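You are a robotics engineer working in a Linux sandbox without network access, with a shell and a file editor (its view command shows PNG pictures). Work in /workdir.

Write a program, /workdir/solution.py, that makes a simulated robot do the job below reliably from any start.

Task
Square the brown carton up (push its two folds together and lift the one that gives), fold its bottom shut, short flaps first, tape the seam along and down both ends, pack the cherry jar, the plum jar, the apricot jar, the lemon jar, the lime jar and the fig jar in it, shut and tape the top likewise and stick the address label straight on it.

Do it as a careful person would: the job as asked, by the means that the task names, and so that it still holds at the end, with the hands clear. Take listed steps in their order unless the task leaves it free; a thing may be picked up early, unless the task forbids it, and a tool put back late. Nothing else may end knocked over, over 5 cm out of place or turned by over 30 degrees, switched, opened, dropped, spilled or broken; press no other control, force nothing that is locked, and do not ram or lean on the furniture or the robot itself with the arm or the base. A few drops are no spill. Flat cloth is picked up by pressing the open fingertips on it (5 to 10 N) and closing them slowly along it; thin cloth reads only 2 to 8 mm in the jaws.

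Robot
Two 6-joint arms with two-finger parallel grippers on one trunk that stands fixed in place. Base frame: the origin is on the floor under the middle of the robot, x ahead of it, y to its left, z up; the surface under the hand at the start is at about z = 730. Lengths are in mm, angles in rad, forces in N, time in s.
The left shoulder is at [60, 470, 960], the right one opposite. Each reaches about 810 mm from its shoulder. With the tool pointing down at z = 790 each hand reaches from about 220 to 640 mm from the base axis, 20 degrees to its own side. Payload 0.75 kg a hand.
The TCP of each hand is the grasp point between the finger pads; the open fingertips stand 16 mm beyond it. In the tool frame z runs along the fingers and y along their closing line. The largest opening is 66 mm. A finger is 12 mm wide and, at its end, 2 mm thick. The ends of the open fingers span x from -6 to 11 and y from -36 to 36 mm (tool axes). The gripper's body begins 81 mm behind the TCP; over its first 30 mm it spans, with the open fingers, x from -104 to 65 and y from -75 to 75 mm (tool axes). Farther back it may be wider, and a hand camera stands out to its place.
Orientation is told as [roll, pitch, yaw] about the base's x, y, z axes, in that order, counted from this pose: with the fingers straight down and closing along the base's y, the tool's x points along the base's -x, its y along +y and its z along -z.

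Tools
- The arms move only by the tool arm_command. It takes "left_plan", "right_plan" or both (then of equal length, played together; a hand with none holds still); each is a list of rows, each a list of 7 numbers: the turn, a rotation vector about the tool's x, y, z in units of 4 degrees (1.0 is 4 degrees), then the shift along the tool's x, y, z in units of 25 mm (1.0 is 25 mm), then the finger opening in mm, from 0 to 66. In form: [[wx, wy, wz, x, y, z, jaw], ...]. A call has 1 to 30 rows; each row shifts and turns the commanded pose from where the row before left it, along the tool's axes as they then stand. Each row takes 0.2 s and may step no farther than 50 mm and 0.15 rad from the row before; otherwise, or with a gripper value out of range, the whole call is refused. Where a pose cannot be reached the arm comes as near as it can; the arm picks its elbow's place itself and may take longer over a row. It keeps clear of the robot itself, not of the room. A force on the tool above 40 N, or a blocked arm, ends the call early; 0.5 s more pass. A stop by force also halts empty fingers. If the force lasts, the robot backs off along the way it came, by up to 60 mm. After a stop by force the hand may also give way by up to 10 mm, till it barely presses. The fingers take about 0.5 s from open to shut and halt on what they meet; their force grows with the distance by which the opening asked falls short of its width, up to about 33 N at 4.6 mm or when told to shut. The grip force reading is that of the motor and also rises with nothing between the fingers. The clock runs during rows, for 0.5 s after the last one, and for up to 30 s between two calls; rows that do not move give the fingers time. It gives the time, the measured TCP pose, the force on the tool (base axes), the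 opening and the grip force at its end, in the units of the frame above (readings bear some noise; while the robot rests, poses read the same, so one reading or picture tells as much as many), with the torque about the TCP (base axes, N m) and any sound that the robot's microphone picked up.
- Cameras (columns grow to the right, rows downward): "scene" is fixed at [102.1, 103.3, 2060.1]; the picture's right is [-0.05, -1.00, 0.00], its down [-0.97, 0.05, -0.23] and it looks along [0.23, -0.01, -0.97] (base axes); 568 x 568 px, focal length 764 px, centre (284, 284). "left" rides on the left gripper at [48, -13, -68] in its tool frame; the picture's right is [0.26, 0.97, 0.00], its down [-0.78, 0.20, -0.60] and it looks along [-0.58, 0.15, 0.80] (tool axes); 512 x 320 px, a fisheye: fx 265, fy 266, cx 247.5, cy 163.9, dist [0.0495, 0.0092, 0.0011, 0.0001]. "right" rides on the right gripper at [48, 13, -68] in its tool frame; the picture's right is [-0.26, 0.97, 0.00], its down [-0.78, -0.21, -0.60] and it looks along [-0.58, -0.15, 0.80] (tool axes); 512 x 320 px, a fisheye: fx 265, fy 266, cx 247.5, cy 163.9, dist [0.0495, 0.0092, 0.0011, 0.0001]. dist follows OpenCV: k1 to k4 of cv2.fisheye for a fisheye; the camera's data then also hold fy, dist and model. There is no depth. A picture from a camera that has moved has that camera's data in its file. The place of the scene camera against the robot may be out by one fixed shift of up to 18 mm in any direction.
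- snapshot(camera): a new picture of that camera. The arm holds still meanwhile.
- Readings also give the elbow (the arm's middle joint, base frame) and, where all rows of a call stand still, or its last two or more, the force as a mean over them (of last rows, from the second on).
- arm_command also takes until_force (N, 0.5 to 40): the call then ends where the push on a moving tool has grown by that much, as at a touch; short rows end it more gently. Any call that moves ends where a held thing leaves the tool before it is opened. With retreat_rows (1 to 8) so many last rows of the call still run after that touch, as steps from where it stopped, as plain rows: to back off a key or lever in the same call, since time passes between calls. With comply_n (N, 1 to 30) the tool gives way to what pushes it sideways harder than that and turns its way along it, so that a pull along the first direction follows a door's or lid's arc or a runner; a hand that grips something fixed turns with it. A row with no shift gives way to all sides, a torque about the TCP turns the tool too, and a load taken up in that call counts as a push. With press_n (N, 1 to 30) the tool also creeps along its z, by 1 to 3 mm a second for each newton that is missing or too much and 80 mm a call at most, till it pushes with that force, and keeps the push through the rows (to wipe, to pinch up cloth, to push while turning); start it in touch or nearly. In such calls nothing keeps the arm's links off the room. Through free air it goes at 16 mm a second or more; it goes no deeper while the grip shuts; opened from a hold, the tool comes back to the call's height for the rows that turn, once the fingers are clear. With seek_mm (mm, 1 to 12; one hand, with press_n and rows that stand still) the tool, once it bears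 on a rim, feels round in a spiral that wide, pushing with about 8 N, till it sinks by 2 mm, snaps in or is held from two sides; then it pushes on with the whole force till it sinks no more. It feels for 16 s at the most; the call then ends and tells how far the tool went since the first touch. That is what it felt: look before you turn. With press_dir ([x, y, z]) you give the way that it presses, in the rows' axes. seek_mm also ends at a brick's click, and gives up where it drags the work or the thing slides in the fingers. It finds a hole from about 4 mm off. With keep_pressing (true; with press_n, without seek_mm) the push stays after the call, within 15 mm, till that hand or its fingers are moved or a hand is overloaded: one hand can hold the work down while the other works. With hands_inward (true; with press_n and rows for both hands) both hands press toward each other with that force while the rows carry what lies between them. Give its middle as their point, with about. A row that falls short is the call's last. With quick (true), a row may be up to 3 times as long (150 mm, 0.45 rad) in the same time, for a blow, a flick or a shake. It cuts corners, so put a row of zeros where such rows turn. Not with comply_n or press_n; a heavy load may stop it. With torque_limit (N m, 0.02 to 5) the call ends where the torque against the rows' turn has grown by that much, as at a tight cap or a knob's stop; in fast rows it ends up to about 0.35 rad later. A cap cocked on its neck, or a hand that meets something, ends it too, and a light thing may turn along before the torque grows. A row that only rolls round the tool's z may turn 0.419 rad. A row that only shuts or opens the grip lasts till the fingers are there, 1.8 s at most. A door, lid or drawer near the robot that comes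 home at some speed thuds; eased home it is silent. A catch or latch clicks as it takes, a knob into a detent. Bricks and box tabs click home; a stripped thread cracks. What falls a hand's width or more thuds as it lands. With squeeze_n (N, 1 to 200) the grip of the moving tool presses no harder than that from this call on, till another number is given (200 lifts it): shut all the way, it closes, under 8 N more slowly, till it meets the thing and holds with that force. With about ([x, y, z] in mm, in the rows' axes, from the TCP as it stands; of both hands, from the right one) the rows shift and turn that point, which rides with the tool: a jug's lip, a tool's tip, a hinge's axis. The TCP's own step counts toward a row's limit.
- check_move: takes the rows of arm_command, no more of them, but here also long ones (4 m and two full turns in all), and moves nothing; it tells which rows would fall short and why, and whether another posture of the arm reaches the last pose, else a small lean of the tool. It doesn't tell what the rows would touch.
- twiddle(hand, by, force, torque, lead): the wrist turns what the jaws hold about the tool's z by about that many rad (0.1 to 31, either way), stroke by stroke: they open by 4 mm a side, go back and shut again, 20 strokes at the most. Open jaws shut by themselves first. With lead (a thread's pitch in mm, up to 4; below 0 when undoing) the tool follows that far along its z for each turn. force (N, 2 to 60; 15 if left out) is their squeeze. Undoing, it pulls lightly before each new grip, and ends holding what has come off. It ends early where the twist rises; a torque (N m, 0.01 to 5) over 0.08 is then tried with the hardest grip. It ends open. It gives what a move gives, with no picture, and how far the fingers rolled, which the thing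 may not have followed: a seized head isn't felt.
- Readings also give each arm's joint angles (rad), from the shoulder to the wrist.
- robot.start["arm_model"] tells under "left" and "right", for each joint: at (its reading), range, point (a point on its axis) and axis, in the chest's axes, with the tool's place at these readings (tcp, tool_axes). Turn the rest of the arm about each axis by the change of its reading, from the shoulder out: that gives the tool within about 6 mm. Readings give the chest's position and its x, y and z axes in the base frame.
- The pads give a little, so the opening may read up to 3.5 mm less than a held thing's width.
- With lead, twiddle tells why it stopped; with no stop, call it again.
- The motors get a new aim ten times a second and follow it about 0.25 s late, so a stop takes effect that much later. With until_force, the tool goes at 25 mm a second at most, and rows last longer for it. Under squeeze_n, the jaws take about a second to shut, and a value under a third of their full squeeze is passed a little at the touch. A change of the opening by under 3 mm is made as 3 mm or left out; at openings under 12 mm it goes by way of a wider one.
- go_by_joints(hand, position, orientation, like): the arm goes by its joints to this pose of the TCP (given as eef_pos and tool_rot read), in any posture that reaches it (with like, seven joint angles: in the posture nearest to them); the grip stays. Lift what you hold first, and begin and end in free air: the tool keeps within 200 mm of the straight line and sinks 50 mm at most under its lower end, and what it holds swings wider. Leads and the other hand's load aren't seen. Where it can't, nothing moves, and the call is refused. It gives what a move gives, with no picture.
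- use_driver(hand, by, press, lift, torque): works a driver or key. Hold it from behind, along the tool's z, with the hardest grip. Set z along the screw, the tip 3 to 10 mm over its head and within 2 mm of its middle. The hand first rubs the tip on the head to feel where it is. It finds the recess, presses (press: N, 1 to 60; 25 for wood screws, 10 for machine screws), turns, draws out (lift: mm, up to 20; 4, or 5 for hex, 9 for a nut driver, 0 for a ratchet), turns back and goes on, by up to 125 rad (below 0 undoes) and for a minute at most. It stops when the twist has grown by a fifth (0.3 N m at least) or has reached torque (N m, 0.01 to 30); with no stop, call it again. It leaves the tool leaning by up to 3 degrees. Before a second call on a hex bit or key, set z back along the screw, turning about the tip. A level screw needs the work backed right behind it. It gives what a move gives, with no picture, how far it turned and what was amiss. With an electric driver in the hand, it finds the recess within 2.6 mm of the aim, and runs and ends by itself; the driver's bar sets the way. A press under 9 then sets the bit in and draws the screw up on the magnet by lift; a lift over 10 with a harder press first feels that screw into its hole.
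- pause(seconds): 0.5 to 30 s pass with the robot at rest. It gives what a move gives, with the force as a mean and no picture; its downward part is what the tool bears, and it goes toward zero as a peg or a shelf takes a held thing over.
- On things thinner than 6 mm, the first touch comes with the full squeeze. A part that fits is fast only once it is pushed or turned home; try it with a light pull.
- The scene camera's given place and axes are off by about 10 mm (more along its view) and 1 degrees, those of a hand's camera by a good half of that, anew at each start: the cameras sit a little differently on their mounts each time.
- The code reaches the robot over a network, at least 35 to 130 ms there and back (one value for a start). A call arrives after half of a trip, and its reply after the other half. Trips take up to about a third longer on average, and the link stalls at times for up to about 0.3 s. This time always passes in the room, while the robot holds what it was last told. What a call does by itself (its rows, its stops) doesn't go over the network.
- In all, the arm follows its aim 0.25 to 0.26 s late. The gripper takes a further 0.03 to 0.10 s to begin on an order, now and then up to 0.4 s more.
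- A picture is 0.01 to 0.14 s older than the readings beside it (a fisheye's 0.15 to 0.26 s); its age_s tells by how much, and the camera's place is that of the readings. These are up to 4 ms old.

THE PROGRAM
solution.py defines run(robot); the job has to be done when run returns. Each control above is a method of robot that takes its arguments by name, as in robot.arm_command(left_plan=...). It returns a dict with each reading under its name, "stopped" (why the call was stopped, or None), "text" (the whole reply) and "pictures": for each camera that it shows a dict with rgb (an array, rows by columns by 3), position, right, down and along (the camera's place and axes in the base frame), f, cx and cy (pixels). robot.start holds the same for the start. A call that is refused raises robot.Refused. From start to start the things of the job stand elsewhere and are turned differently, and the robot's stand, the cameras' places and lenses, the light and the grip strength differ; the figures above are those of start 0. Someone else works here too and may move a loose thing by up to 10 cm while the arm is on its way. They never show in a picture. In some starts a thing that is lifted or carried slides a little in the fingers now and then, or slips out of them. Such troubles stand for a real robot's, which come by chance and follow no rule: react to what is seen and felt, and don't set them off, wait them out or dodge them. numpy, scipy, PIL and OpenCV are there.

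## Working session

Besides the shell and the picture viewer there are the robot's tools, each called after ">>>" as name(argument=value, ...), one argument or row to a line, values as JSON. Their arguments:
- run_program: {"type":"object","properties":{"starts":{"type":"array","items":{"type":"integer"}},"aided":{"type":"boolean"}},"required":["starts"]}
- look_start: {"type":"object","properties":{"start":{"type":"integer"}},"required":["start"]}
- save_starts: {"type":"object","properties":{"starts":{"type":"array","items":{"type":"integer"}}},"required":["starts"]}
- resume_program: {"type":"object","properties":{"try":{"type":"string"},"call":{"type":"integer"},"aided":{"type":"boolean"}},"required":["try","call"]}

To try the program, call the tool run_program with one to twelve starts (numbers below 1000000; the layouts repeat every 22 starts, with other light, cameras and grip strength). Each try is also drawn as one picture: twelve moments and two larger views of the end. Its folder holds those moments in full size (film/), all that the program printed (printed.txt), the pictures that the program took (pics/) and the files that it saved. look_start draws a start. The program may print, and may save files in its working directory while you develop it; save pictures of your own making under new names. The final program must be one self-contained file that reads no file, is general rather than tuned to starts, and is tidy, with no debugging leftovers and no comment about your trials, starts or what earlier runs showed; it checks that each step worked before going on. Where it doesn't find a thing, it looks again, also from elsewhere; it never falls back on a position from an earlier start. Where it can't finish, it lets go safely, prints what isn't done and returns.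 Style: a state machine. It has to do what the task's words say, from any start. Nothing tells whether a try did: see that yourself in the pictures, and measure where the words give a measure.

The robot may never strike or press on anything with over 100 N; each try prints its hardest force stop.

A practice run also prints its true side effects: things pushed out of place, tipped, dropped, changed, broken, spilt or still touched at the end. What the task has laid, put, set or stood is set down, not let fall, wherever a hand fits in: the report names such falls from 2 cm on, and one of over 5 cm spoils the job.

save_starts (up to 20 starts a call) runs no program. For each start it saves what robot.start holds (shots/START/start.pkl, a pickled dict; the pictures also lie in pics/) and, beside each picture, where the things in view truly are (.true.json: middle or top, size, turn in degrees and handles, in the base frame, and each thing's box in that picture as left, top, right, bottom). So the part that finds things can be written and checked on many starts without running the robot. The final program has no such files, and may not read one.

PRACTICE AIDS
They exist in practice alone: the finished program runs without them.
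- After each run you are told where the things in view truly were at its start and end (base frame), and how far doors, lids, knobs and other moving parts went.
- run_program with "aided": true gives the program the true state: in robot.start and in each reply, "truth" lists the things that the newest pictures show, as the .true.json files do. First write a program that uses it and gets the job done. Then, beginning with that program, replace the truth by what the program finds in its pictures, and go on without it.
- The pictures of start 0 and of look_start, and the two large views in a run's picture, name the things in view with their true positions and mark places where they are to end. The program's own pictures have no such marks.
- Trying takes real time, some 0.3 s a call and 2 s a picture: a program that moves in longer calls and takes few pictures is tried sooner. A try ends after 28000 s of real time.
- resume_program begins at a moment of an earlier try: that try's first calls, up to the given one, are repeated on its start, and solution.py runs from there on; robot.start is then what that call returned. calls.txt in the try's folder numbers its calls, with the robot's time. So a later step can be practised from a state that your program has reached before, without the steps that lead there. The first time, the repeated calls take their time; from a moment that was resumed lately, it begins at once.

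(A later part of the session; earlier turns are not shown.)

```bash
cd /workdir; sed -n 1,470p src/f_job.py
```

```text
# ---------------------------------------------------------------- the job

SURVEY = {'left': [(0.3, 0.7, 0.8, 0.1, 1.8, -1.3), (0.6, 0.9, 0.6, 1.0, 1.6, 0.7), (0.8, 0.1, 2.1, 1.5, 0.5, 0.0),
                   (1.1, 0.3, 1.7, -0.2, 0.6, -0.9), (1.4, 0.8, 0.8, -0.6, 1.6, 0.2)],
          'right': [(1.5, 0.8, 0.9, -1.1, 1.7, -1.4), (1.3, 0.5, 1.4, -0.6, 1.8, 0.1), (1.0, -0.1, 2.3, -1.0, 0.5, -0.7),
                    (0.6, 0.0, 2.0, 1.1, 0.5, 0.0), (0.4, 0.5, 1.2, 0.2, 1.6, -1.2)]}
FLAT_PLACE = pose([392, 135, TABLE + 2.6], turn(Z, -12))  # the middle of the flat carton where both arms can square it
OPENED_PLACE = pose([384, 156, TABLE], turn(Z, -12))
FOLD_PLACE = (350, 115, 48)  # x, y and yaw at which both arms can fold the flaps of the standing carton
TAPE_PLACE, DRAG = (337, 45, 37), (7, 6, 3)  # dragged by a flap, the carton stays that much behind the hand
FLIP_PLACE = (385, 90, 12)
PACK_PLACE = (344, 2, 44)
SHUT_PLACE = (367, 36, 37)
OPEN_CARTON = Standing(*PACK_PLACE, 0, -44, -44, -44, -44, rim=UPRIGHT)
SWEEP = [vec(x, y, LID_LEVEL) for x, y in ((460, 590), (520, 300), (520, 0), (500, -250), (300, -200), (300, 300))]
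TRIES = {'make_room': 16, 'slide': 6, 'square': 6, 'crease': 5, 'draw_near': 8, 'spread': 6, 'pack': 24, 'recover': 12,
         'return_jar': 6, 'fetch_gun': 6, 'return_gun': 6}


def near_place(p, *places):
    """Whether a jar at p stands too near to the standing carton at one of the places."""
    offsets = [np.abs((p - (x, y, 0)) @ turn(Z, yaw))[:2] for x, y, yaw in places]
    return any(np.linalg.norm(np.maximum(offset - (LONG / 2, SHORT / 2), 0)) < 52 for offset in offsets)


def in_the_way(p, flat):
    """Whether a jar at p stands where the carton or the hands will have to be, with the flat carton's middle at flat."""
    for t in (0, 0.3, 0.6, 1):
        a, b, _ = apply(inv(blend(flat, FLAT_PLACE, t)), p)
        if abs(a) < 160 and abs(b) < 209 or t == 1 and abs(a) < 50 and abs(b) < 285:
            return True
    return near_place(p, FOLD_PLACE, TAPE_PLACE, FLIP_PLACE, PACK_PLACE)


JAR_IN_HAND = vec(2, 0, 4)
# Places in the carton: along, across and the floor's height; then the hand's heading and lean that keep it off the walls.
SLOTS = [(0, 29, 3, 232, -6), (0, -29, 3, 52, -6), (64, 33, 7, 224, -14), (64, -33, 7, 136, -14), (-64, 33, 7, -44, -14), (-64, -33, 7, 44, -14)]


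def jar_hold(lid, yaw, lean):
    """The pose in which a hand holds a jar by its top, leaning toward the heading yaw."""
    R = aim(leaning(level(yaw), lean), level(yaw + 90))
    return pose(lid - 9 * Z - R @ JAR_IN_HAND, R)


def jar_paths(lid, lean, blocks):
    """The clear ways down to a jar's place with the hand leaning so."""
    holds = [jar_hold(lid, yaw, lean) for yaw in range(0, 360, 15)]
    paths = [[shifted(backed(T, 40), 55 * Z), shifted(backed(T, 40), 25 * Z), backed(T, 30), T] for T in holds]
    return [path for path in paths if is_clear(path, blocks)]


def slot_paths(carton, side, slot):
    """The ways down to a place in the carton; the hand may come leaning, for more reach."""
    u, v, floor, yaw, lean = slot
    lid = apply(carton.T, [u, v, 0]) * (1, 1, 0) + (LID_LEVEL + floor + 1) * Z
    T, axis = jar_hold(lid, carton.yaw + yaw, lean), cross(lid - shoulder(side), Z)
    return [[shifted(about(lid, axis, tilt) @ T, 175 * Z), shifted(about(lid, axis, tilt / 3) @ T, 115 * Z), shifted(T, 60 * Z), T]
            for tilt in (0, 12, 24)]


# The stages of squaring: the carton's opening, how far each hand is inside its fold, the hands' leans,
# how far each is up the slanting wall, and how far the left one is off the table.
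SQUARING = [(32, 3, 3, (32, 30), 0, 148, 5), (55, 3, 3, (42, 38), 0, 146, 8), (70, 1, 3, (52, 45), 12, 143, 8),
            (84, -2, -2, (62, 45), 42, 141), (100, 0, 0, (68, 45), 55, 140), (120, 0, 0, (70, 45), 60, 140)]


class Folds:
    """The hands at the two folds of the lying carton.

    On the table each leans such that the edge of its inner fingertip is as high as the middle of its fold.
    """

    def __init__(self, carton, gap):
        self.carton, self.gap, self.raised = carton, gap, dict.fromkeys(SIDE, 0)
        self.edges = {'left': vec(0, -2, 16), 'right': vec(0, gap / 2 + 2, 16)}

    def hands(self, opening, left_in, right_in, leans=(30, 28), left_up=0, right_up=150, lift=0, tilt=0):
        frame = blend(self.carton.T, OPENED_PLACE, np.clip((opening - max(self.carton.opening, 30)) / 45, 0, 1))
        wall = vec(0, -cos(opening), sin(opening))
        left = (105 - left_in) * Y + left_up * wall + (2 + lift) * Z
        right = apply(about(left, X, -tilt), (right_in - 105) * Y + right_up * wall + (self.gap + 4) * sin(28) * Z)
        return {side: frame @ pose(point + self.raised[side] * Z, turn(X, -SIDE[side] * lean) @ DOWN) @ pose(-self.edges[side])
                for side, point, lean in zip(SIDE, (left, right), leans)}

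    def squeeze(self, left, right):
        return {'left': -left * self.carton.T[:3, 1], 'right': right * self.carton.T[:3, 1]}

    def span(self, rig):
        return np.linalg.norm(np.subtract(*[apply(rig[side].at, edge) for side, edge in self.edges.items()]))


class Job:
    """The state machine. Each state is a method that does one step, checks it, and gives the name of the next state."""

    def __init__(self, robot):
        self.rig, self.visits = Traveller(robot), Counter()
        self.scene = self.carton = self.label = None
        self.jars, self.packed = {}, {}  # the lids on the table, and those in the carton in its frame
        self.seams, self.sealed, self.labelled = 0, False, False
        self.carried = self.gun_home = self.gun_grip = self.label_hand = None

    def work(self):
        state = 'survey'
        while state != 'done':
            self.visits[state, self.seams] += 1
            self.tries = self.visits[state, self.seams] - 1
            if self.tries >= TRIES.get(state, 4):
                return self.give_up(state)
            try:
                state = self.step(state)
            except (Trouble, ValueError) as trouble:
                print(f'{state}: {trouble}')
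                state = 'recover'
        print('The carton is packed, taped and labelled.')

    def step(self, state):
        return getattr(self, state)()

    def next_state(self):
        """What is to be done next, going by how the carton was last seen."""
        carton = self.carton
        if isinstance(carton, Lying):
            return 'stand' if carton.opening > 64 else 'square' if carton.opening > 8 else 'make_room'
        short, long = carton.flaps[::2], carton.flaps[1::2]
        if self.seams == 2:
            return 'done' if self.labelled else 'fetch_label'
        if self.seams == 1 and not carton.upright:
            return 'flip'
        if carton.upright and (self.jars or max(short) < 68) and not carton.stands_at(PACK_PLACE, 25, 10):
            return 'draw_near'
        if carton.upright and self.jars:
            return 'spread' if max(carton.flaps) > -26 else 'pack'
        if min(long) > 20:
            return 'fetch_gun' if min(long) > 42 else 'press_long'
        if min(short) < 68:
            return 'crease' if min(short) < 11 and not carton.upright else 'fold_short'
        if carton.upright:
            return 'fold_over' if long[0] > -22 and carton.stands_at(SHUT_PLACE, 20, 7) else 'raise_long'
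        return 'fold_long' if long[1] < 20 else 'fold_last'

    def recover(self):
        """Draw both hands back from what they touch, put back what they carry, and look."""
        rig = self.rig
        rig.call('pause', seconds=1.0)
        for side, arm in rig.arms.items():
            if len(rig.loads[side]) and arm.gap < 12:
                rig.loads[side], self.carried, self.gun_grip = (), None, None
            if apart(arm.sent, arm.told)[0] > 50:
                arm.restart()
            holding = len(rig.loads[side]) or self.label_hand and self.label_hand[0] == side
            arm.goal, arm.trim, arm.bearing = arm.q, np.zeros(6), np.zeros(3)
            rig.play({side: [arm.goal]}, None if holding else min(arm.gap + 14, 66), NO_PUSH, hold=1)
        for side, arm in rig.arms.items():
            if side == 'left' and self.gun_grip is not None:
                rig.back_off(side, 20 * Z + 15 * unit((apply(arm.at, self.gun_grip[:3, 3]) - self.carton.T[:3, 3]) * (1, 1, 0)))
            elif np.abs(arm.q - PARK).max() > 0.2:
                rig.back_off(side, 50 * Z if arm.at[2, 2] < -0.93 else -75 * arm.at[:3, 2])
        if self.carried or self.label_hand or self.gun_grip is not None:
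            return 'return_jar' if self.carried else 'lay_label' if self.label_hand else 'return_gun'
        if self.label is None:
            return 'survey'
        self.look(self.carton, *self.carton.hinges)
        return self.next_state()

    def give_up(self, state):
        rig = self.rig
        for side, arm in rig.arms.items():
            try:
                if len(rig.loads[side]):
                    rig.call('arm_command', until_force=12, **{side + '_plan': [[0, 0, 0, *(-0.5 * arm.told[2, :3]).tolist(), 0]] * 30})
                    arm.restart()
                    rig.grip(side, 66, hold=2)
                    rig.loads[side] = ()
                    rig.back_off(side, 30 * Z)
                rig.park(side)
            except Trouble as trouble:
                print(f'The {side} hand stays where it is: {trouble}')
        missing = ['tape the bottom'] * (self.seams < 1) + [f'pack the {name} jar' for name in JARS if name not in self.packed]
        print(f"Stopped at '{state}'. Not done: " + ', '.join(missing + ['tape the top'] * (self.seams < 2) + ['stick the label on']))

    # ------------------------------------------------------------ looking

    def survey(self):
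        """Calibrate the arms and the cameras on the jars' lids, and find the things."""
        rig = self.rig
        for side in SIDE:
            rig.go_by_joints(side, PARK)
        pictures = [rig.picture('scene')]
        for left, right in zip(SURVEY['left'], SURVEY['right']):
            rig.travel(66, left=vec(*left) + 0.07 * self.tries, right=vec(*right) + 0.07 * self.tries)
            pictures += [rig.picture(side) for side in SIDE]
        rig.park()
        self.jars = calibrate(rig, pictures)
        for arm in rig.arms.values():
            arm.goal = arm.q
        self.look(spot_carton(pictures, Lying(*FLAT_PLACE[:2, 3], 0, 2)))
        for name in JARS:
            if name not in self.jars:
                self.jars[name] = self.find_jar(name)
        self.find_label()
        return self.next_state()

    def glance(self):
        self.rig.park()
        self.scene = self.rig.picture('scene')
        return self.scene

    def expect(self, carton):
        self.carton = carton
        self.rig.blocks['carton'] = carton.block()

    def lids(self):
        return {**self.jars, **{name: apply(self.carton.T, p) for name, p in self.packed.items()}}

    def look(self, expected, *hinges):
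        """Find the carton with all three cameras: as expected but for some hinges, or else anywhere, or as it was before."""
        before = self.carton or expected
        self.expect(expected)
        pictures = [*self.rig.peek(middle_of(expected)), self.glance()]
        clutter = [lid + JAR_SHAPE for name, lid in self.lids().items() if name in self.jars or min(expected.flaps) < 0]
        fits = [fit_carton(pictures, expected, hinges, clutter)]
        if fits[0][1] < 0.8:
            fits += [fit_carton(pictures, spot_carton(pictures, guess), guess.hinges, clutter) for guess in (expected, before)]
        carton, agreement = max(fits, key=lambda fit: fit[1])
        self.note(f'agreement {[round(float(fit[1]), 2) for fit in fits]}')
        if agreement < 0.62:
            raise Trouble('the carton does not look as it should')
        self.expect(carton)
        return pictures

    def search(self, spot, thing, targets):
        """Spot a thing in the hands' pictures of one of the targets; None among them stands for the scene camera's picture."""
        for target in targets:
            for picture in [self.glance()] if target is None else self.rig.peek(target):
                found = spot(picture)
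                if found is not None:
                    return found
        raise Trouble(f'the {thing} is not to be seen')

    def find_label(self):
        self.label = self.search(spot_label, 'label', [None, *([] if self.label is None else [self.label[:3, 3]]), *SWEEP[::-1]])
        self.rig.blocks['feeder'] = feeder_blocks(self.label)[0]

    # ------------------------------------------------------------ handling jars

    def spot_jar(self, picture, name):
        """Where a picture shows a jar: at its old place or, if it has been moved, where no other one is known to be."""
        old, others = self.jars.get(name), [p for other, p in self.lids().items() if other != name]
        lid = old is not None and trace_lid(picture, old)
        if lid and lid_misfit(lid[1], name) < 1.5:
            return lid[0]
        strays = [(lid_misfit(colour, name) + (0 if old is None else np.linalg.norm(p - old) / 300), p) for p, colour in find_lids(picture)
                  if lid_misfit(colour, name) < 1 and all(np.linalg.norm(p - known) > 25 for known in others)]
        return min(strays, key=lambda stray: stray[0], default=(0, None))[1]

    def find_jar(self, name):
        return self.search(lambda picture: self.spot_jar(picture, name), f'{name} jar', [self.jars.get(name, SWEEP[2]), *SWEEP, None])

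    def obstacles(self, name, carton=None):
        """What a hand must keep off when it takes the named jar."""
        jars = [Block(pose(p - 40 * Z), [0, 0, 20], JAR_RADIUS + 2) for other, p in self.jars.items() if other != name]
        return [*(carton or self.carton).parts, *feeder_blocks(self.label), *jars]

    def holds(self, lid, blocks):
        """The hands and leans with which a jar can be taken from a place."""
        ways = [(lean, jar_paths(lid, lean, blocks)) for lean in (12, -14, 28, -28, 42, -42)]
        for least in (0.2, 0.07):
            holds = [(side, lean) for lean, paths in ways for side in ('right', 'left') if self.rig.can(side, paths, least)]
            if holds:
                return holds
        return []

    def stays_in_reach(self, lid):
        """Whether a jar can still be taken from a place when the carton stands open."""
        return bool(self.holds(lid, [*OPEN_CARTON.parts, *feeder_blocks(self.label)]))

    def follow_jars(self):
        """Take a closer look at each jar that the scene camera no longer sees in its old place."""
        for name, old in self.jars.items():
            place = self.spot_jar(self.scene, name)
            if place is not None and 8 < np.linalg.norm(place - old) < 150:
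                self.jars[name] = self.find_jar(name)

    def go_over_jar(self, name, side, lean):
        """Bring a hand over a jar and make sure that it is still there. Gives the hand's way down, or None."""
        rig, old = self.rig, self.jars[name]
        rig.park(other(side))
        path, = rig.begin(66, **{side: jar_paths(old, lean, self.obstacles(name))})
        rig.move(**{side: path[1]}, mm=20)
        seen = self.spot_jar(rig.picture(side), name)
        self.jars[name] = self.find_jar(name) if seen is None else seen
        shift = self.jars[name] - old
        if np.linalg.norm(shift) > 12:
            return None
        if seen is None:
            rig.park(other(side))
            rig.begin(66, **{side: [path]})
            rig.move(**{side: path[1]}, mm=20)
        return [shifted(T, shift) for T in path]

    def take_jar(self, name, side, lean):
        """Lift a jar; False if it turns out to stand elsewhere."""
        rig, path = self.rig, self.go_over_jar(name, side, lean)
        if path is None:
            return False
        rig.move(**{side: path[2:]}, mm=16, hold=1)
        self.note('at jar')
        rig.grip(side, 0, hold=2)
        rig.loads[side], self.carried = [[0, 0, 17, 30]], (side, path)
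        rig.move(**{side: path[-2::-1]}, mm=20)
        self.note('lifted')
        if rig[side].gap < 38:
            raise Trouble(f'the {name} jar is not in the hand')
        return True

    def set_jar(self, side, path, jaw):
        rig = self.rig
        rig.move(**{side: path[1:-1]}, mm=20)
        rig.settle(side, within=2.5)
        rig.move(**{side: path[-1]}, mm=12, hold=1)
        self.note('jar down')
        held = rig[side].gap > 38
        rig.grip(side, jaw, hold=1)
        rig.loads[side], self.carried = (), None
        rig.move(**{side: path[-2::-1]}, mm=22)
        if not held:
            raise Trouble('the jar has slipped out of the hand')

    def return_jar(self):
        side, path = self.carried
        self.rig.park(other(side))
        self.set_jar(side, *self.rig.begin(**{side: [path]}), jaw=62)
        self.look(self.carton)
        return self.next_state()

    def move_jar(self, name, *wishes):
        """Stand a jar on the nearest free spot that meets the first wish that can be met; False if there is none."""
        rig, blocks = self.rig, self.obstacles(name)
        holds = self.holds(self.jars[name], blocks)
        spots = sorted((spot for spot in bare_spots(self.scene) if all(np.linalg.norm(spot - p) > (25 if other == name else 70) for other, p in self.jars.items())),
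                       key=lambda spot: np.linalg.norm(spot - self.jars[name]))
        for spot in (spot for wish in wishes for spot in spots if holds and wish(spot)):
            for side, lean in holds:
                paths = jar_paths(spot, lean, blocks)
                if rig.can(side, paths, 0.2):
                    if self.take_jar(name, side, lean):
                        self.set_jar(side, *rig.begin(**{side: paths}), jaw=62)
                        self.jars[name] = spot
                    return True
        return False

    def clear_away(self, hinders):
        """Move one jar that hinders, or that would be out of reach for packing; False if none can or need be moved."""
        self.follow_jars()
        for name, p in sorted(self.jars.items(), key=lambda jar: jar[1][1]):
            if hinders(p) or not self.stays_in_reach(p):
                wishes = [lambda spot: not hinders(spot) and self.way_to_pack(name, spot, OPEN_CARTON, SLOTS[2:]),
                          lambda spot: not hinders(spot) and self.stays_in_reach(spot),
                          lambda spot: hinders(p) and not hinders(spot)]
                if self.move_jar(name, *wishes):
                    self.glance()
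                    return True
        return False

    def make_room(self):
        flat = self.carton.middle
        if self.clear_away(lambda p: in_the_way(p, flat)):
            return 'make_room'
        distance, angle = apart(flat, FLAT_PLACE)
        return 'square' if distance < 22 and angle < 7 else 'slide'

    # ------------------------------------------------------------ setting the carton up

    def slide_paths(self, side, goal):
        """A hand's ways as it presses on its half of the flat carton and takes that to the goal."""
        s, paths = SIDE[side], []
        for lean in (5, 18, 30):
            press = tip([0, 135 * s, 7 - 2 * s], aim(leaning(-s * Y, lean), -X))
            path = [blend(self.carton.middle, goal, t) @ press for t in (0, 0.5, 1)]
            paths.append([shifted(path[0], 60 * Z), *path, shifted(path[-1], 50 * Z)])
        return self.rig.prefer(side, paths)

    def slide(self):
        """Bring the flat carton to where it is squared. Beyond the right hand's reach, the left one first draws it nearer."""
        rig, flat = self.rig, self.carton.middle
        both = rig.can('right', self.slide_paths('right', FLAT_PLACE), 0.15)
        sides, goal = (SIDE, FLAT_PLACE) if both else (['left'], shifted(flat, 0.6 * (FLAT_PLACE - flat)[:3, 3]))
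        paths = dict(zip(sides, rig.begin(50, **{side: self.slide_paths(side, goal) for side in sides})))
        rig.move(**{side: shifted(path[1], 6 * Z) for side, path in paths.items()}, mm=18)
        rig.move(**{side: [path[1]] * 2 for side, path in paths.items()}, push=-8 * Z)
        self.note('pressed')
        rig.move(**{side: path[2:4] for side, path in paths.items()}, mm=12, deg=3, hold=1)
        self.note('slid')
        rig.move(**{side: path[4] for side, path in paths.items()}, mm=20, push=NO_PUSH)
        self.look(Lying(*apply(goal, 75 * Y)[:2], heading(goal[:3, 0]), 2))
        return self.next_state()

    def square(self):
        """Push the folds together, lift the one that gives, and bend the walls well past square so that they stay."""
        rig, folds = self.rig, Folds(self.carton, (12, 10, 14)[self.tries % 3])
        stages = [stage for stage in SQUARING if stage[0] > self.carton.opening + 4]
        outside = folds.hands(0, -14, -12) if self.carton.opening < 8 else folds.hands(self.carton.opening, -18, -18, stages[0][3], 0, 146, 8)
        rig.begin({'left': 0, 'right': folds.gap},
                  **{side: [[shifted(T, 60 * Z), T, *[folds.hands(*stage)[side] for stage in stages]]] for side, T in outside.items()})
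        rig.move(**{side: shifted(T, 6 * Z) for side, T in outside.items()}, mm=15, hold=1)
        if self.carton.opening < 8:
            self.buckle(folds)
        for stage in stages:
            rig.move(**folds.hands(*stage), mm=9, deg=4, push=folds.squeeze(11, 11) if stage[0] < 60 else NO_PUSH)
            self.note(f'{stage[0]} {folds.span(rig):.0f}')
        left, right, across = rig['left'].aimed, rig['right'].aimed, OPENED_PLACE[:3, 1]
        rig.move(left=[shifted(left, 22 * across + 10 * Z), shifted(left, 90 * across + 110 * Z)], mm=25)
        rig.move(right=shifted(right, 30 * across - 35 * Z), mm=8, hold=10)
        self.note('135')
        rig.move(right=[shifted(right, b * across + z * Z) for b, z in ((20, -5), (-10, 30), (-50, 70), (-100, 110))], mm=10)
        self.look(Lying(*OPENED_PLACE[:2, 3], heading(OPENED_PLACE[:3, 0]), 88), *Lying.hinges)
        return self.next_state()

    def buckle(self, folds):
        """The flat carton gives only to a push between its two layers, so the hands first feel for the table."""
        rig = self.rig
        left_depth, right_depth = rig.touch_down(*SIDE)
        folds.raised.update(left=7.5 - left_depth, right=6 - right_depth)
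        self.note('down')
        rig.move(left=[folds.hands(0, -14, -12, lift=3)['left'], folds.hands(0, -7, -12)['left']], mm=8, hold=1)
        rig.settle('left', within=0.8)
        self.note('near')
        rig.move(left=folds.hands(0, 20, -12)['left'], mm=5, hold=1)
        self.note('touch')
        rig.move(**{side: [T] * 3 for side, T in folds.hands(0, 16, -12).items()}, push=folds.squeeze(14, 10))
        flat = folds.span(rig)
        self.note(f'squeezed {flat:.0f}')
        rig.move(**folds.hands(0, 16, -12, tilt=11), mm=12, hold=1)
        self.note(f'lifted {folds.span(rig):.0f}')
        for force in (19, 24, 28):
            if flat - folds.span(rig) < 10:
                rig.move(left=[folds.hands(0, 24, -12, lift=2)['left']] * 3, push=folds.squeeze(force, 0), hold=1)
                self.note(f'pushed {force} {folds.span(rig):.0f}')
        if flat - folds.span(rig) < 10:
            rig.move(**{side: [T] * 2 for side, T in folds.hands(0, 8, -12, lift=2).items()}, mm=6, push=NO_PUSH)
            raise Trouble('the carton does not give')

    def stand(self):
        """Take the upper bottom flap and stand the carton on its top end."""
        rig, lying = self.rig, self.carton
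        start, yaw = lying.middle[:3, 3], lying.values[2]

        def hand(t):
            a = 90 * t
            middle = start + (FOLD_PLACE - start) * t * t
            middle[2] = TABLE + 76 * cos(a) + 131 * sin(a) + 22 * min(1, 3 * t)
            tube = pose(middle, turn(Z, yaw + (FOLD_PLACE[2] - 90 - yaw) * t * t) @ turn(Y, a))
            pitch = turn(Y, 19 - 17 * t)
            return tube @ pose([-113, lying.slope[1] / 2, 74.5], aim(pitch @ level(-8), pitch @ Z))

        path = [hand(t) for t in np.linspace(0, 1, 13)]
        path[0], path[1] = shifted(path[0], 13 * Z), shifted(path[1], 5 * Z)
        rig.begin(45, left=[[backed(path[0], 45), *path]])
        rig.move(left=path[0], mm=15, hold=1)
        self.pinch('left')
        rig.move(left=path[1:], mm=18, deg=4)
        self.note('turned')
        rig.move(left=shifted(path[-1], -24 * Z), mm=8, hold=1)
        self.note('set')
        rig.grip('left', 45, hold=1)
        rig.move(left=shifted(path[-1], 30 * Z) @ pose(0 * Z, turn(X, -18)), mm=20)
        self.look(Standing(*FOLD_PLACE, 0, 0, 0, 0, 0, rim=BOTTOM_UP))
```

```bash
cd /workdir; sed -n 470,940p src/f_job.py
```

```text
        self.look(Standing(*FOLD_PLACE, 0, 0, 0, 0, 0, rim=BOTTOM_UP))
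        return self.next_state()

    def pinch(self, side, least=0.6):
        self.rig.grip(side, 0, hold=2)
        self.note(f'pinched {self.rig[side].gap}')
        if self.rig[side].gap < least:
            raise Trouble(f'the {side} fingers have shut on nothing')

    # ------------------------------------------------------------ folding an end shut

    def bend_flap(self, i, place, angles):
        """Take a flap by its edge with the left hand, and bend it through the angles while the carton goes to its place."""
        rig, carton = self.rig, self.carton
        flaps = [carton.flap(i), *[(carton if carton.upright else place).flap(i, a) for a in (carton.flaps[i], *angles)], place.flap(i)]
        path = [flap @ pose(60 * Z, DOWN) for flap in flaps]
        path, = rig.begin(40, left=either_roll([backed(path[0], 55), *path, backed(path[-1], 55)]))
        rig.move(left=path[1], mm=20, hold=1)
        self.pinch('left')
        rig.move(left=path[2:-1], mm=12, deg=4, hold=1)
        rig.grip('left', 40, hold=1)
        rig.move(left=path[-1], mm=25)
        self.look(place, 4 + i)
        return self.next_state()

    def crease(self):
        """Bend a short flap in between the long ones, where it keeps the carton square."""
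        carton = self.carton
        i = next(i for i in SHORT_FLAPS if carton.flaps[i] < 11)
        return self.bend_flap(i, Standing(*FOLD_PLACE, carton.skew / 2, *carton.flaps, rim=BOTTOM_UP).folded({i: 21}), (16, 32, 48, 35))

    def fingertip(self, i, angle, lean, along=0.0, out=None):
        """The pose in which shut fingers bear on the outside of a flap that is at this angle, so far along and out from its hinge."""
        inward, out = -self.carton.flap(i, 0)[:3, 1], out or (53 if i in SHORT_FLAPS else 48)
        return tip(apply(self.carton.flap(i, angle), [along, 0, out]), aim(leaning(inward, lean), cross(Z, inward)))

    def push_paths(self, side, i, start, last, rest, leans, along=0.0):
        """A fingertip's ways as it comes down outside a flap, pushes it in, lets it come back gently and leaves it."""
        angles, paths = (*np.linspace(max(start - 25, -35), last, 10), *np.linspace(last, rest - 22, 5)), []
        hinge = self.carton.flap(i, 0)
        sideways = math.copysign(1, cross(hinge[:3, 1], Z) @ (shoulder(side) - hinge[:3, 3]))
        for steeper, swing in ((0, 0), (10, 0), (20, 0), (10, 15), (20, 15), (20, 28), (30, 28)):
            path = [self.fingertip(i, a, np.interp(a, (70, last), leans) - steeper, along) for a in angles]
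            path = [about(apply(T, 16 * Z), hinge[:3, 1], sideways * swing) @ T for T in path]
            outside = shifted(path[0], max(FLAP * sin(-start) - 10, 0) * hinge[:3, 1])
            paths.append([shifted(outside, 50 * Z), outside, *path, shifted(path[-1], 80 * Z)])
        return self.rig.prefer(side, paths)

    def push_pair(self, flaps, last, rest, leans):
        """Push two opposite flaps in at once, so that the carton stays put."""
        rig = self.rig
        left, right = rig.begin(0, **{side: self.push_paths(side, i, self.carton.flaps[i], last, rest, leans) for side, i in zip(SIDE, flaps)})
        for part, mm, rows in ((slice(1, 2), 20, 0), (slice(2, 12), 10, 15), (slice(12, 17), 7, 0), (slice(17, 18), 25, 0)):
            rig.move(left=left[part], right=right[part], mm=mm, hold=rows)
            self.note('pair')
        self.look(self.carton.folded(dict.fromkeys(flaps, rest)), *[4 + i for i in flaps])
        return self.next_state()

    def fold_short(self):
        """Bend the short flaps as far as they go, so that they stay nearly level."""
        return self.push_pair(SHORT_FLAPS, *((136, 78) if self.carton.upright else (150, 82)), (45, 30))

    def raise_long(self):
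        placed = Standing(*SHUT_PLACE, 0, *self.carton.flaps, rim=UPRIGHT)
        return self.bend_flap(1, placed.folded({1: -2}), (-25, -8, 12, 12, -2))

    def fold_over(self):
        """Fold the top's long flaps over the short ones, which the jars keep from being bent far enough to stay level.

        The right hand takes the first long flap loosely and so deep that its inner fingertip holds the near short flap down.
        """
        rig, carton = self.rig, self.carton
        roll = [carton.flap(1, a) @ tip([-46, 0, 5], aim(leaning(X, 53), Y)) for a in np.linspace(carton.flaps[1] / 2, 52, 6)]
        hold = [self.fingertip(0, a, 25, 10, 33) for a in (45, 110)]
        above = shifted(hold[1], 115 * Z - 10 * carton.u)
        roll, = rig.begin(40, right=either_roll([shifted(backed(roll[0], 70), 12 * Z), shifted(roll[0], 20 * Z), *roll, backed(roll[-1], 100)]))
        rig.move(right=roll[1:3], mm=12, hold=1)
        rig.grip('right', 10, hold=1)
        self.note('caged')
        rig.begin(0, left=[[above, *hold]])
        rig.move(left=hold, mm=15, hold=1)
        self.note('held')
        rig.move(right=roll[3:6], mm=8, deg=3.5)
        self.note('28')
        rig.move(right=roll[6:-1], mm=8, deg=3.5)
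        self.note('46')
        rig.move(left=above, mm=20)
        first, = rig.begin(left=self.push_paths('left', 1, 38, 94, 51, (45, 45), 20))
        rig.move(left=first[1:6], mm=15)
        self.note('taken')
        rig.grip('right', 20, hold=1)
        rig.move(right=roll[-1], mm=15)
        self.note('out')
        rig.move(left=first[6:12], mm=8)
        rig.move(left=[first[11]] * 2, push=-14 * Z)
        self.note('pinned')
        second, = rig.begin(0, right=self.push_paths('right', 3, carton.flaps[3], 98, 51, (45, 50)))
        rig.move(right=second[1], mm=20)
        rig.move(right=second[2:12], mm=10, hold=15)
        self.note('both')
        rig.move(left=first[12:17], right=second[12:17], mm=7, push=NO_PUSH)
        rig.move(left=first[17], right=second[17], mm=25)
        self.look(carton.folded({0: 87, 1: 51, 2: 87, 3: 51}), 5, 7)
        return self.next_state()

    def roll_flap(self, i, angle):
        """The right hand's pose as it holds a long flap by its near end."""
        end = 1 if i == 1 else -1
        return self.carton.flap(i, angle) @ pose([-88 * end, 0, 56], aim(leaning(end * X, 65), -end * Y))

    def fold_long(self):
        """Roll the first long flap in while the other hand keeps the far short flap out of its way."""
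        rig, carton = self.rig, self.carton
        roll = [self.roll_flap(3, a) for a in np.linspace(carton.flaps[3], 55, 5)] + [self.roll_flap(3, 72)]
        hold = [self.fingertip(0, a, lean, -10) for a, lean in ((60, 40), (100, 35))]
        rig.begin(40, right=[[backed(roll[0], 60), *roll]])
        rig.move(right=roll[0], mm=15, hold=1)
        self.pinch('right')
        rig.begin(0, left=[[shifted(hold[0], 70 * Z), *hold]])
        rig.move(left=hold, mm=15, hold=1)
        self.note('held')
        rig.move(right=roll[1:-1], mm=8, deg=3.5)
        self.note('55')
        rig.move(left=[shifted(hold[1], 25 * carton.u + 30 * Z), shifted(hold[1], 30 * carton.u + 30 * carton.v + 120 * Z)], mm=20)
        rig.park('left')
        rig.move(right=[roll[-1], self.roll_flap(3, 50)], mm=8, deg=4)
        self.expect(Standing(*np.add(TAPE_PLACE, DRAG), carton.skew, 85, carton.flaps[1], 85, 31, rim=carton.rim))
        rig.move(right=[self.roll_flap(3, 50), self.roll_flap(3, 43)], mm=12, deg=3, hold=1)
        rig.grip('right', 25, hold=1)
        rig.move(right=backed(rig['right'].aimed, 60), mm=20)
        self.look(self.carton, 7)
        return self.next_state()

    def fold_last(self):
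        rig, carton = self.rig, self.carton
        roll = [self.roll_flap(1, a) for a in (*np.linspace(carton.flaps[1], 72, 6), 38)]
        roll, = rig.begin(40, right=either_roll([backed(roll[0], 60), *roll, backed(roll[-1], 60)]))
        rig.move(right=roll[1], mm=15, hold=1)
        self.pinch('right')
        rig.move(right=roll[2:-1], mm=8, deg=4)
        rig.grip('right', 25, hold=1)
        rig.move(right=roll[-1], mm=20)
        self.look(carton.folded({1: 31}), 5)
        return self.next_state()

    def press_long(self):
        return self.push_pair(LONG_FLAPS, 98, 51, (45, 50))

    # ------------------------------------------------------------ taping

    def gun_path(self, gun):
        """From a view over the roll down to the handle; a little askew where the wrist would be at its end."""
        for askew in (0, 4, -4, 8, -8, 12, -12):
            grasp = gun @ GUN_GRASP
            grasp = about(grasp[:3, 3], Z, askew) @ grasp
            path = [shifted(grasp, 40 * gun[:3, 0] + 170 * Z), shifted(grasp, 100 * Z), shifted(grasp, 45 * Z), grasp]
            if self.rig.can('left', [path], 0.08):
                return path
        raise Trouble('the tape gun is out of reach')

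    def fetch_gun(self):
        rig = self.rig
        rough = self.search(spot_gun, 'tape gun', [None, *SWEEP])
        rig.park('right')
        rig.begin(56, left=[self.gun_path(rough)])
        gun = spot_gun(rig.picture('left'))
        self.note('gun', gun)
        if gun is None or apart(gun, rough)[0] > 30:
            raise Trouble('the tape gun has moved')
        path, = rig.begin(left=[self.gun_path(gun)[1:]])
        if self.gun_home is None or apart(self.gun_home, path[-1])[0] > 35:
            self.gun_home = path[-1]
        rig.move(left=path[1:], mm=16, hold=1)
        self.pinch('left', 15)
        self.gun_grip, self.sealed = gun_grip(42), False
        rig.loads['left'] = gun_load(self.gun_grip)
        rig.move(left=shifted(path[-1], 190 * Z), mm=15, hold=3)
        self.feel_gun()
        return 'aim_gun'

    def feel_gun(self):
        """See how the gun hangs in the hand; False if the picture does not tell."""
        rig = self.rig
        grip = held_gun(rig.picture('left'), forward('left', rig['left'].q), self.gun_grip)
        self.note('grip', grip)
        if rig['left'].gap < 15:
            raise Trouble('the tape gun has slipped out of the hand')
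        if grip is not None:
            self.gun_grip, rig.loads['left'] = grip, gun_load(grip)
        return grip is not None

    def bar(self, u, v, height):
        """The pose in which the right fingers lie across the top of the carton."""
        return self.carton.T @ tip([u + 10, v, 8 + height], turn(Z, -15) @ aim(leaning(Y, 62), X))

    def roller(self, stage):
        """The left hand's pose and its push at a stage of the roller's way; the gun yields a little in the grip."""
        u, height, slant, along, up = stage
        force, back = vec(along, 0, up), -vec(cos(slant), 0, sin(slant))
        gun = pose([u, 0, height], aim(Y, cross(Y, back)))
        hand = gun @ inv(self.gun_grip)
        torque = cross(gun[:3, 3] - hand[:3, 3], force)[1] / 1000
        return self.carton.T @ about(hand[:3, 3], Y, -GRIP_YIELD * torque) @ hand, -self.carton.T[:3, :3] @ force

    def aim_gun(self):
        self.rig.begin(left=[[self.roller(stage)[0] for part in ROLLER_WAY.values() for stage in part]])
        if not self.feel_gun() and not self.feel_gun():
            raise Trouble('the tape gun does not show in the hand')
        self.note('aimed')
        return 'hold_shut'

    def hold_shut(self):
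        rig = self.rig
        path = [self.bar(50, 38, 85), self.bar(50, 38, 55), self.bar(50, 24, 0)]
        rig.begin(30, right=[path])
        rig.move(right=path[1], mm=20)
        rig.move(right=path[2], mm=8, push=-10 * Z)
        rig.move(right=[path[2]] * 3, push=-22 * Z, hold=1)
        self.note('held')
        return 'tape'

    def roll(self, stages, mm=7, hold=0):
        """Take the roller through the stages. Gives how often the tape was heard to rip off the roll, and to snap."""
        rig = self.rig
        rig.heard.clear()
        for stage in stages:
            hand, push = self.roller(stage)
            rig.move(left=between(rig['left'].aimed, hand, 4), push=push, mm=mm, deg=4, hold=hold)
            self.note(f'{stage[:2]} f{stage[3]:.0f} {dict(rig.heard)}')
        return rig.heard.copy()

    def poise(self, stages):
        """Bring the roller through free air to where it is to land."""
        self.roll(stages, 16)
        self.feel_gun()
        self.roll(stages[-1:], 16)
        self.rig.settle('left')

    def press_roller(self, stage, forces, sound):
        """At a stage on an end wall, press ever harder till the sound is heard. Gives the force at which it came, or None."""
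        return next((force for force in forces if self.roll([(*stage[:3], math.copysign(force, stage[3]), 0)], hold=2)[sound]), None)

    def tape_wall(self, stages):
        """Roll along an end wall, where the gun yields in the grip by an unknown measure. Gives at how many stages the tape took, and the force."""
        found = [self.press_roller(stages[0], (6, 9, 12, 15), 'rip')]
        force = (found[0] or 12) + 3
        for stage in stages[1:]:
            found.append(self.press_roller(stage, range(force, min(force + 7, 22), 3), 'rip'))
            force = found[-1] or force
        return sum(map(bool, found)), force

    def tape(self):
        """Roll the tape up the near end, along the seam and down the far end, and cut it there."""
        rig, way = self.rig, ROLLER_WAY
        rig['left'].bearing = self.gun_grip[:3, 3]
        self.poise(way['to near end'])
        near, _ = self.tape_wall(way['near end'])
        self.poise(way['to top'])
        first = self.roll(way['first half'])
        rig.move(right=self.bar(50, 24, 18), mm=10, push=NO_PUSH)
        rig.move(right=[self.bar(50, -50, 18), self.bar(0, -50, 18)], mm=20)
        rig.move(right=self.bar(0, -50, 0), mm=6, push=-22 * Z, hold=1)
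        second = self.roll(way['second half'])
        self.poise(way['to far end'])
        far, force = self.tape_wall(way['far end'])
        for stage in way['cut']:
            if self.press_roller(stage, (force, force + 3), 'snap'):
                break
        self.roll(way['away'], 16)
        rig['left'].bearing = np.zeros(3)
        rig.move(right=self.bar(0, -50, 70), mm=15, push=NO_PUSH)
        rig.park('right')
        self.sealed = min(near, first['rip'], second['rip'], far) >= 2 and not (first + second)['snap']
        self.note(f'heard {near} {dict(first)} {dict(second)} {far}')
        return 'return_gun'

    def return_gun(self):
        rig, home = self.rig, self.gun_home
        rig.park('right')
        rig.begin(left=[[shifted(home, 190 * Z), shifted(home, 150 * Z)]])
        rig.move(left=shifted(home, 2 * Z), mm=12, hold=1)
        self.note('down')
        rig.grip('left', 56, hold=1)
        rig.loads['left'], self.gun_grip = (), None
        rig.move(left=shifted(home, 110 * Z), mm=25)
        self.look(self.carton.folded({1: 90, 3: 90}) if self.sealed else self.carton, 5, 7)
        if self.sealed and min(self.carton.flaps[1::2]) > 78:
            self.seams += 1
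        else:
            print('The tape has not taken all along the seam.')
        return self.next_state()

    # ------------------------------------------------------------ turning the carton over and packing it

    def stroke(self, side, quarter):
        """A hand's poses as it comes to a long wall, gives the carton a quarter turn toward itself and leaves it.

        The fingertips have a hold on the card only while they are nearly square to it.
        """
        s, start = SIDE[side], self.carton.values[:3]
        grip = vec(45, 0, -46) if quarter else vec(6, 0, 22)

        def hand(t, lift, half=78):
            a = 90 * (quarter + t)
            x, y, yaw = start + min(a / 90, 1) * (FLIP_PLACE - start)
            height = TABLE + 106 * sin(a) + (131 * cos(a) if a < 90 else -59 * cos(a))
            tube = pose([x, y, height + lift], turn(Z, yaw)) @ pose(-30 * sin(a) * X, turn(Y, -a))
            return tube @ pose(grip, turn(Y, 90 * (quarter + 1))) @ tip(half * s * Y, aim(leaning(-s * Y, 90 - 7 * t), s * X))

        return [hand(0, 50, 115), hand(0, 0, 98), hand(0, 0), hand(0, 20), *[hand(t, 25) for t in np.linspace(0.125, 1, 8)],
                hand(1, -2), hand(1, 2, 98), hand(1, 50, 115)]

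    def flip(self):
        """Press the long walls between both hands and turn the carton over, a quarter turn at a time."""
        rig = self.rig
        for quarter in (0, 1):
            left, right = rig.begin(48, **{side: [self.stroke(side, quarter)] for side in SIDE})
            squeeze = {side: 14 * path[2][:3, 2] for side, path in zip(SIDE, (left, right))}
            rig.move(left=left[1], right=right[1], mm=20)
            rig.move(left=left[2], right=right[2], mm=6)
            rig.move(left=[left[2]] * 3, right=[right[2]] * 3, push=squeeze, hold=1)
            self.note('squeezed')
            rig.move(left=left[3:8], right=right[3:8], mm=10, deg=5)
            self.note('turning')
            rig.move(left=left[8:12], right=right[8:12], mm=10, deg=5)
            self.note('turned')
            rig.move(left=left[12], right=right[12], mm=6, hold=1)
            self.note('down')
            rig.move(left=left[13], right=right[13], mm=6, push=NO_PUSH)
            rig.move(left=left[14], right=right[14], mm=20)
            self.note('off')
        self.look(Standing(*FLIP_PLACE, 0, 0, 0, 0, 0, rim=UPRIGHT))
        return self.next_state()

    def draw_near(self):
        """Bring the carton to where both hands reach into it."""
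        if self.clear_away(lambda p: near_place(p, *np.linspace(self.carton.values[:3], PACK_PLACE, 3))):
            return 'draw_near'
        return self.bend_flap(1, Standing(*PACK_PLACE, 0, *self.carton.flaps, rim=UPRIGHT), ())

    def spread(self):
        """Bend two opposite top flaps outward, to make way for the hands."""
        rig, carton, paths = self.rig, self.carton, {}
        flaps = LONG_FLAPS if max(carton.flaps[1::2]) > -26 else SHORT_FLAPS
        for side, i in zip(SIDE, flaps):
            outward = carton.flap(i, 0)[:3, 1]
            R = aim(leaning(-outward, 20), cross(Z, outward))
            angles = *np.linspace(carton.flaps[i] + 25, -90, 9), -65, -45, -28
            path = [tip(apply(carton.flap(i, a), np.interp(a, (-50, 25), (50, 64)) * Z), R) for a in angles]
            paths[side] = [[shifted(path[0], 50 * Z), *path, shifted(path[-1], 50 * Z)]]
        left, right = rig.begin(60, **paths)
        for part, mm, hold in ((slice(1, 2), 20, 0), (slice(2, 6), 9, 0), (slice(6, 10), 9, 3), (slice(10, 13), 9, 0), (slice(13, 14), 25, 0)):
            rig.move(left=left[part], right=right[part], mm=mm, hold=hold)
            self.note('spread')
        self.look(carton.folded(dict.fromkeys(flaps, -44)), *[4 + i for i in flaps])
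        return self.next_state()

    def way_to_pack(self, name, lid, carton, slots):
        """A hand and one of the places in the carton for a jar that stands there, or None."""
        for lean in sorted({slot[-1] for slot in slots}, key=abs):
            paths = jar_paths(lid, lean, self.obstacles(name, carton))
            for side in (side for side in ('right', 'left') if self.rig.can(side, paths, 0.15)):
                for slot in slots:
                    if slot[-1] == lean and self.rig.can(side, slot_paths(carton, side, slot), 0.08):
                        return side, slot
        return None

    def pack(self):
        """Pack the next jar that can be had, if need be by way of a handier spot."""
        self.follow_jars()
        carton = self.carton
        free = [slot for slot in SLOTS if all(np.linalg.norm(p[:2] - slot[:2]) > 45 for p in self.packed.values())]
        for name in (name for name in JARS if name in self.jars):
            way = self.way_to_pack(name, self.jars[name], carton, free)
            if way:
                side, slot = way
                if self.take_jar(name, side, slot[-1]):
                    self.set_jar(side, *self.rig.begin(**{side: slot_paths(carton, side, slot)}), jaw=55)
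                    self.packed[name] = vec(*slot[:2], LID_LEVEL + slot[2] - carton.rim)
                    del self.jars[name]
            if way or self.move_jar(name, lambda spot: self.way_to_pack(name, spot, carton, free)):
                self.look(carton)
                return self.next_state()
        raise Trouble(f"out of reach: {', '.join(self.jars)}")

    # ------------------------------------------------------------ the label

    @property
    def label_place(self):
        """Where the label belongs: lengthwise on the right-hand long flap."""
        return self.carton.T @ pose([0, -34, 1])

    def label_ways(self):
        """The ways to take the label and lay it on: how well the arm follows, the hand, and its hold."""
        blocks, ways = [self.carton.parts[0], feeder_blocks(self.label)[0], ROOM[2]], []
        for side in SIDE:
            for hold in label_holds(side):
                paths = peel_path(self.label, hold), lay_path(self.label_place, hold)
                if is_clear(paths[0], blocks, HAND_BALLS[2:]):
                    ways.append((min(self.rig.best(side, path) for path in paths), side, hold))
        return ways

    def fetch_label(self):
        rig = self.rig
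        self.find_label()
        closer = [label for label in (trace_label(picture, self.label) for picture in rig.peek(self.label[:3, 3], 260)) if label is not None]
        self.label = blend(closer[0], closer[-1], 0.5) if closer else self.label
        self.note(f'label {len(closer)}', self.label)
        _, side, hold = max(self.label_ways(), key=lambda way: way[0])
        rig.park(other(side))
        path, = rig.begin(24, **{side: [peel_path(self.label, hold)]})
        rig.move(**{side: path[1]}, mm=20)
        rig.settle(side)
        rig.move(**{side: path[2]}, mm=8, hold=1)
        self.pinch(side, 0)
        self.label_hand = side, hold
        rig.move(**{side: path[3]}, mm=6)
        self.note('peeling')
        rig.move(**{side: path[4:]}, mm=8)
        self.note('peeled')
        return 'lay_label'

    def press_label(self, side, touches):
        """Press on the label in each of the poses, and stay in the last. The fingertips would drag the label if they slid."""
        rig = self.rig
        for touch in touches:
            lift = max((touch - rig[side].aimed)[2, 3] + 12, 0)
            rig.move(**{side: [shifted(rig[side].aimed, lift * Z), shifted(touch, 12 * Z)]}, mm=15, push=NO_PUSH)
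            rig.move(**{side: [touch] * 2}, mm=6, push=-8 * Z, hold=1)
            self.note('pressed')

    def lay_label(self):
        """One hand lays the label down. The other presses it on, and holds it there while the first one lets go of its sticky end."""
        rig, (side, hold) = self.rig, self.label_hand
        place, helper = self.label_place, other(side)
        rig.park(helper)
        path, = rig.begin(**{side: [lay_path(place, hold)]})
        left_behind = spot_label(rig.picture('scene'))
        if left_behind is not None and apart(left_behind, self.label)[0] < 110:
            self.label_hand = None
            raise Trouble('the label is still on its feeder')
        rig.move(**{side: path[1:-1]}, mm=8, hold=1)
        self.note('laid')
        touches = label_touches(helper, place)
        (_, *touches, clear), = rig.begin(40, **{helper: either_roll([shifted(touches[0], 60 * Z), *touches, shifted(touches[3], 70 * Z)])})
        self.press_label(helper, touches[:4])
        rig.grip(side, 14, hold=1)
        self.label_hand, self.labelled = None, True
        rig.move(**{side: path[-1]}, mm=8)
        self.note('out')
        rig.move(**{side: shifted(backed(path[-1], 30), 50 * Z)}, mm=30)
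        self.press_label(helper, touches[4:])
        rig.move(**{helper: [shifted(touches[-1], 20 * Z), clear]}, mm=30, push=NO_PUSH)
        return 'check_label'

    def check_label(self):
        rig = self.rig
        for side in SIDE:
            picture = rig.picture(side)
            label = trace_label(picture, self.label_place)
            self.note(f'label {side} {None if label is None else np.round(apart(label, self.label_place), 1).tolist()}')
        rig.picture('scene')
        self.note('label')
        return 'done'


def run(robot):
    Job(robot).work()
```

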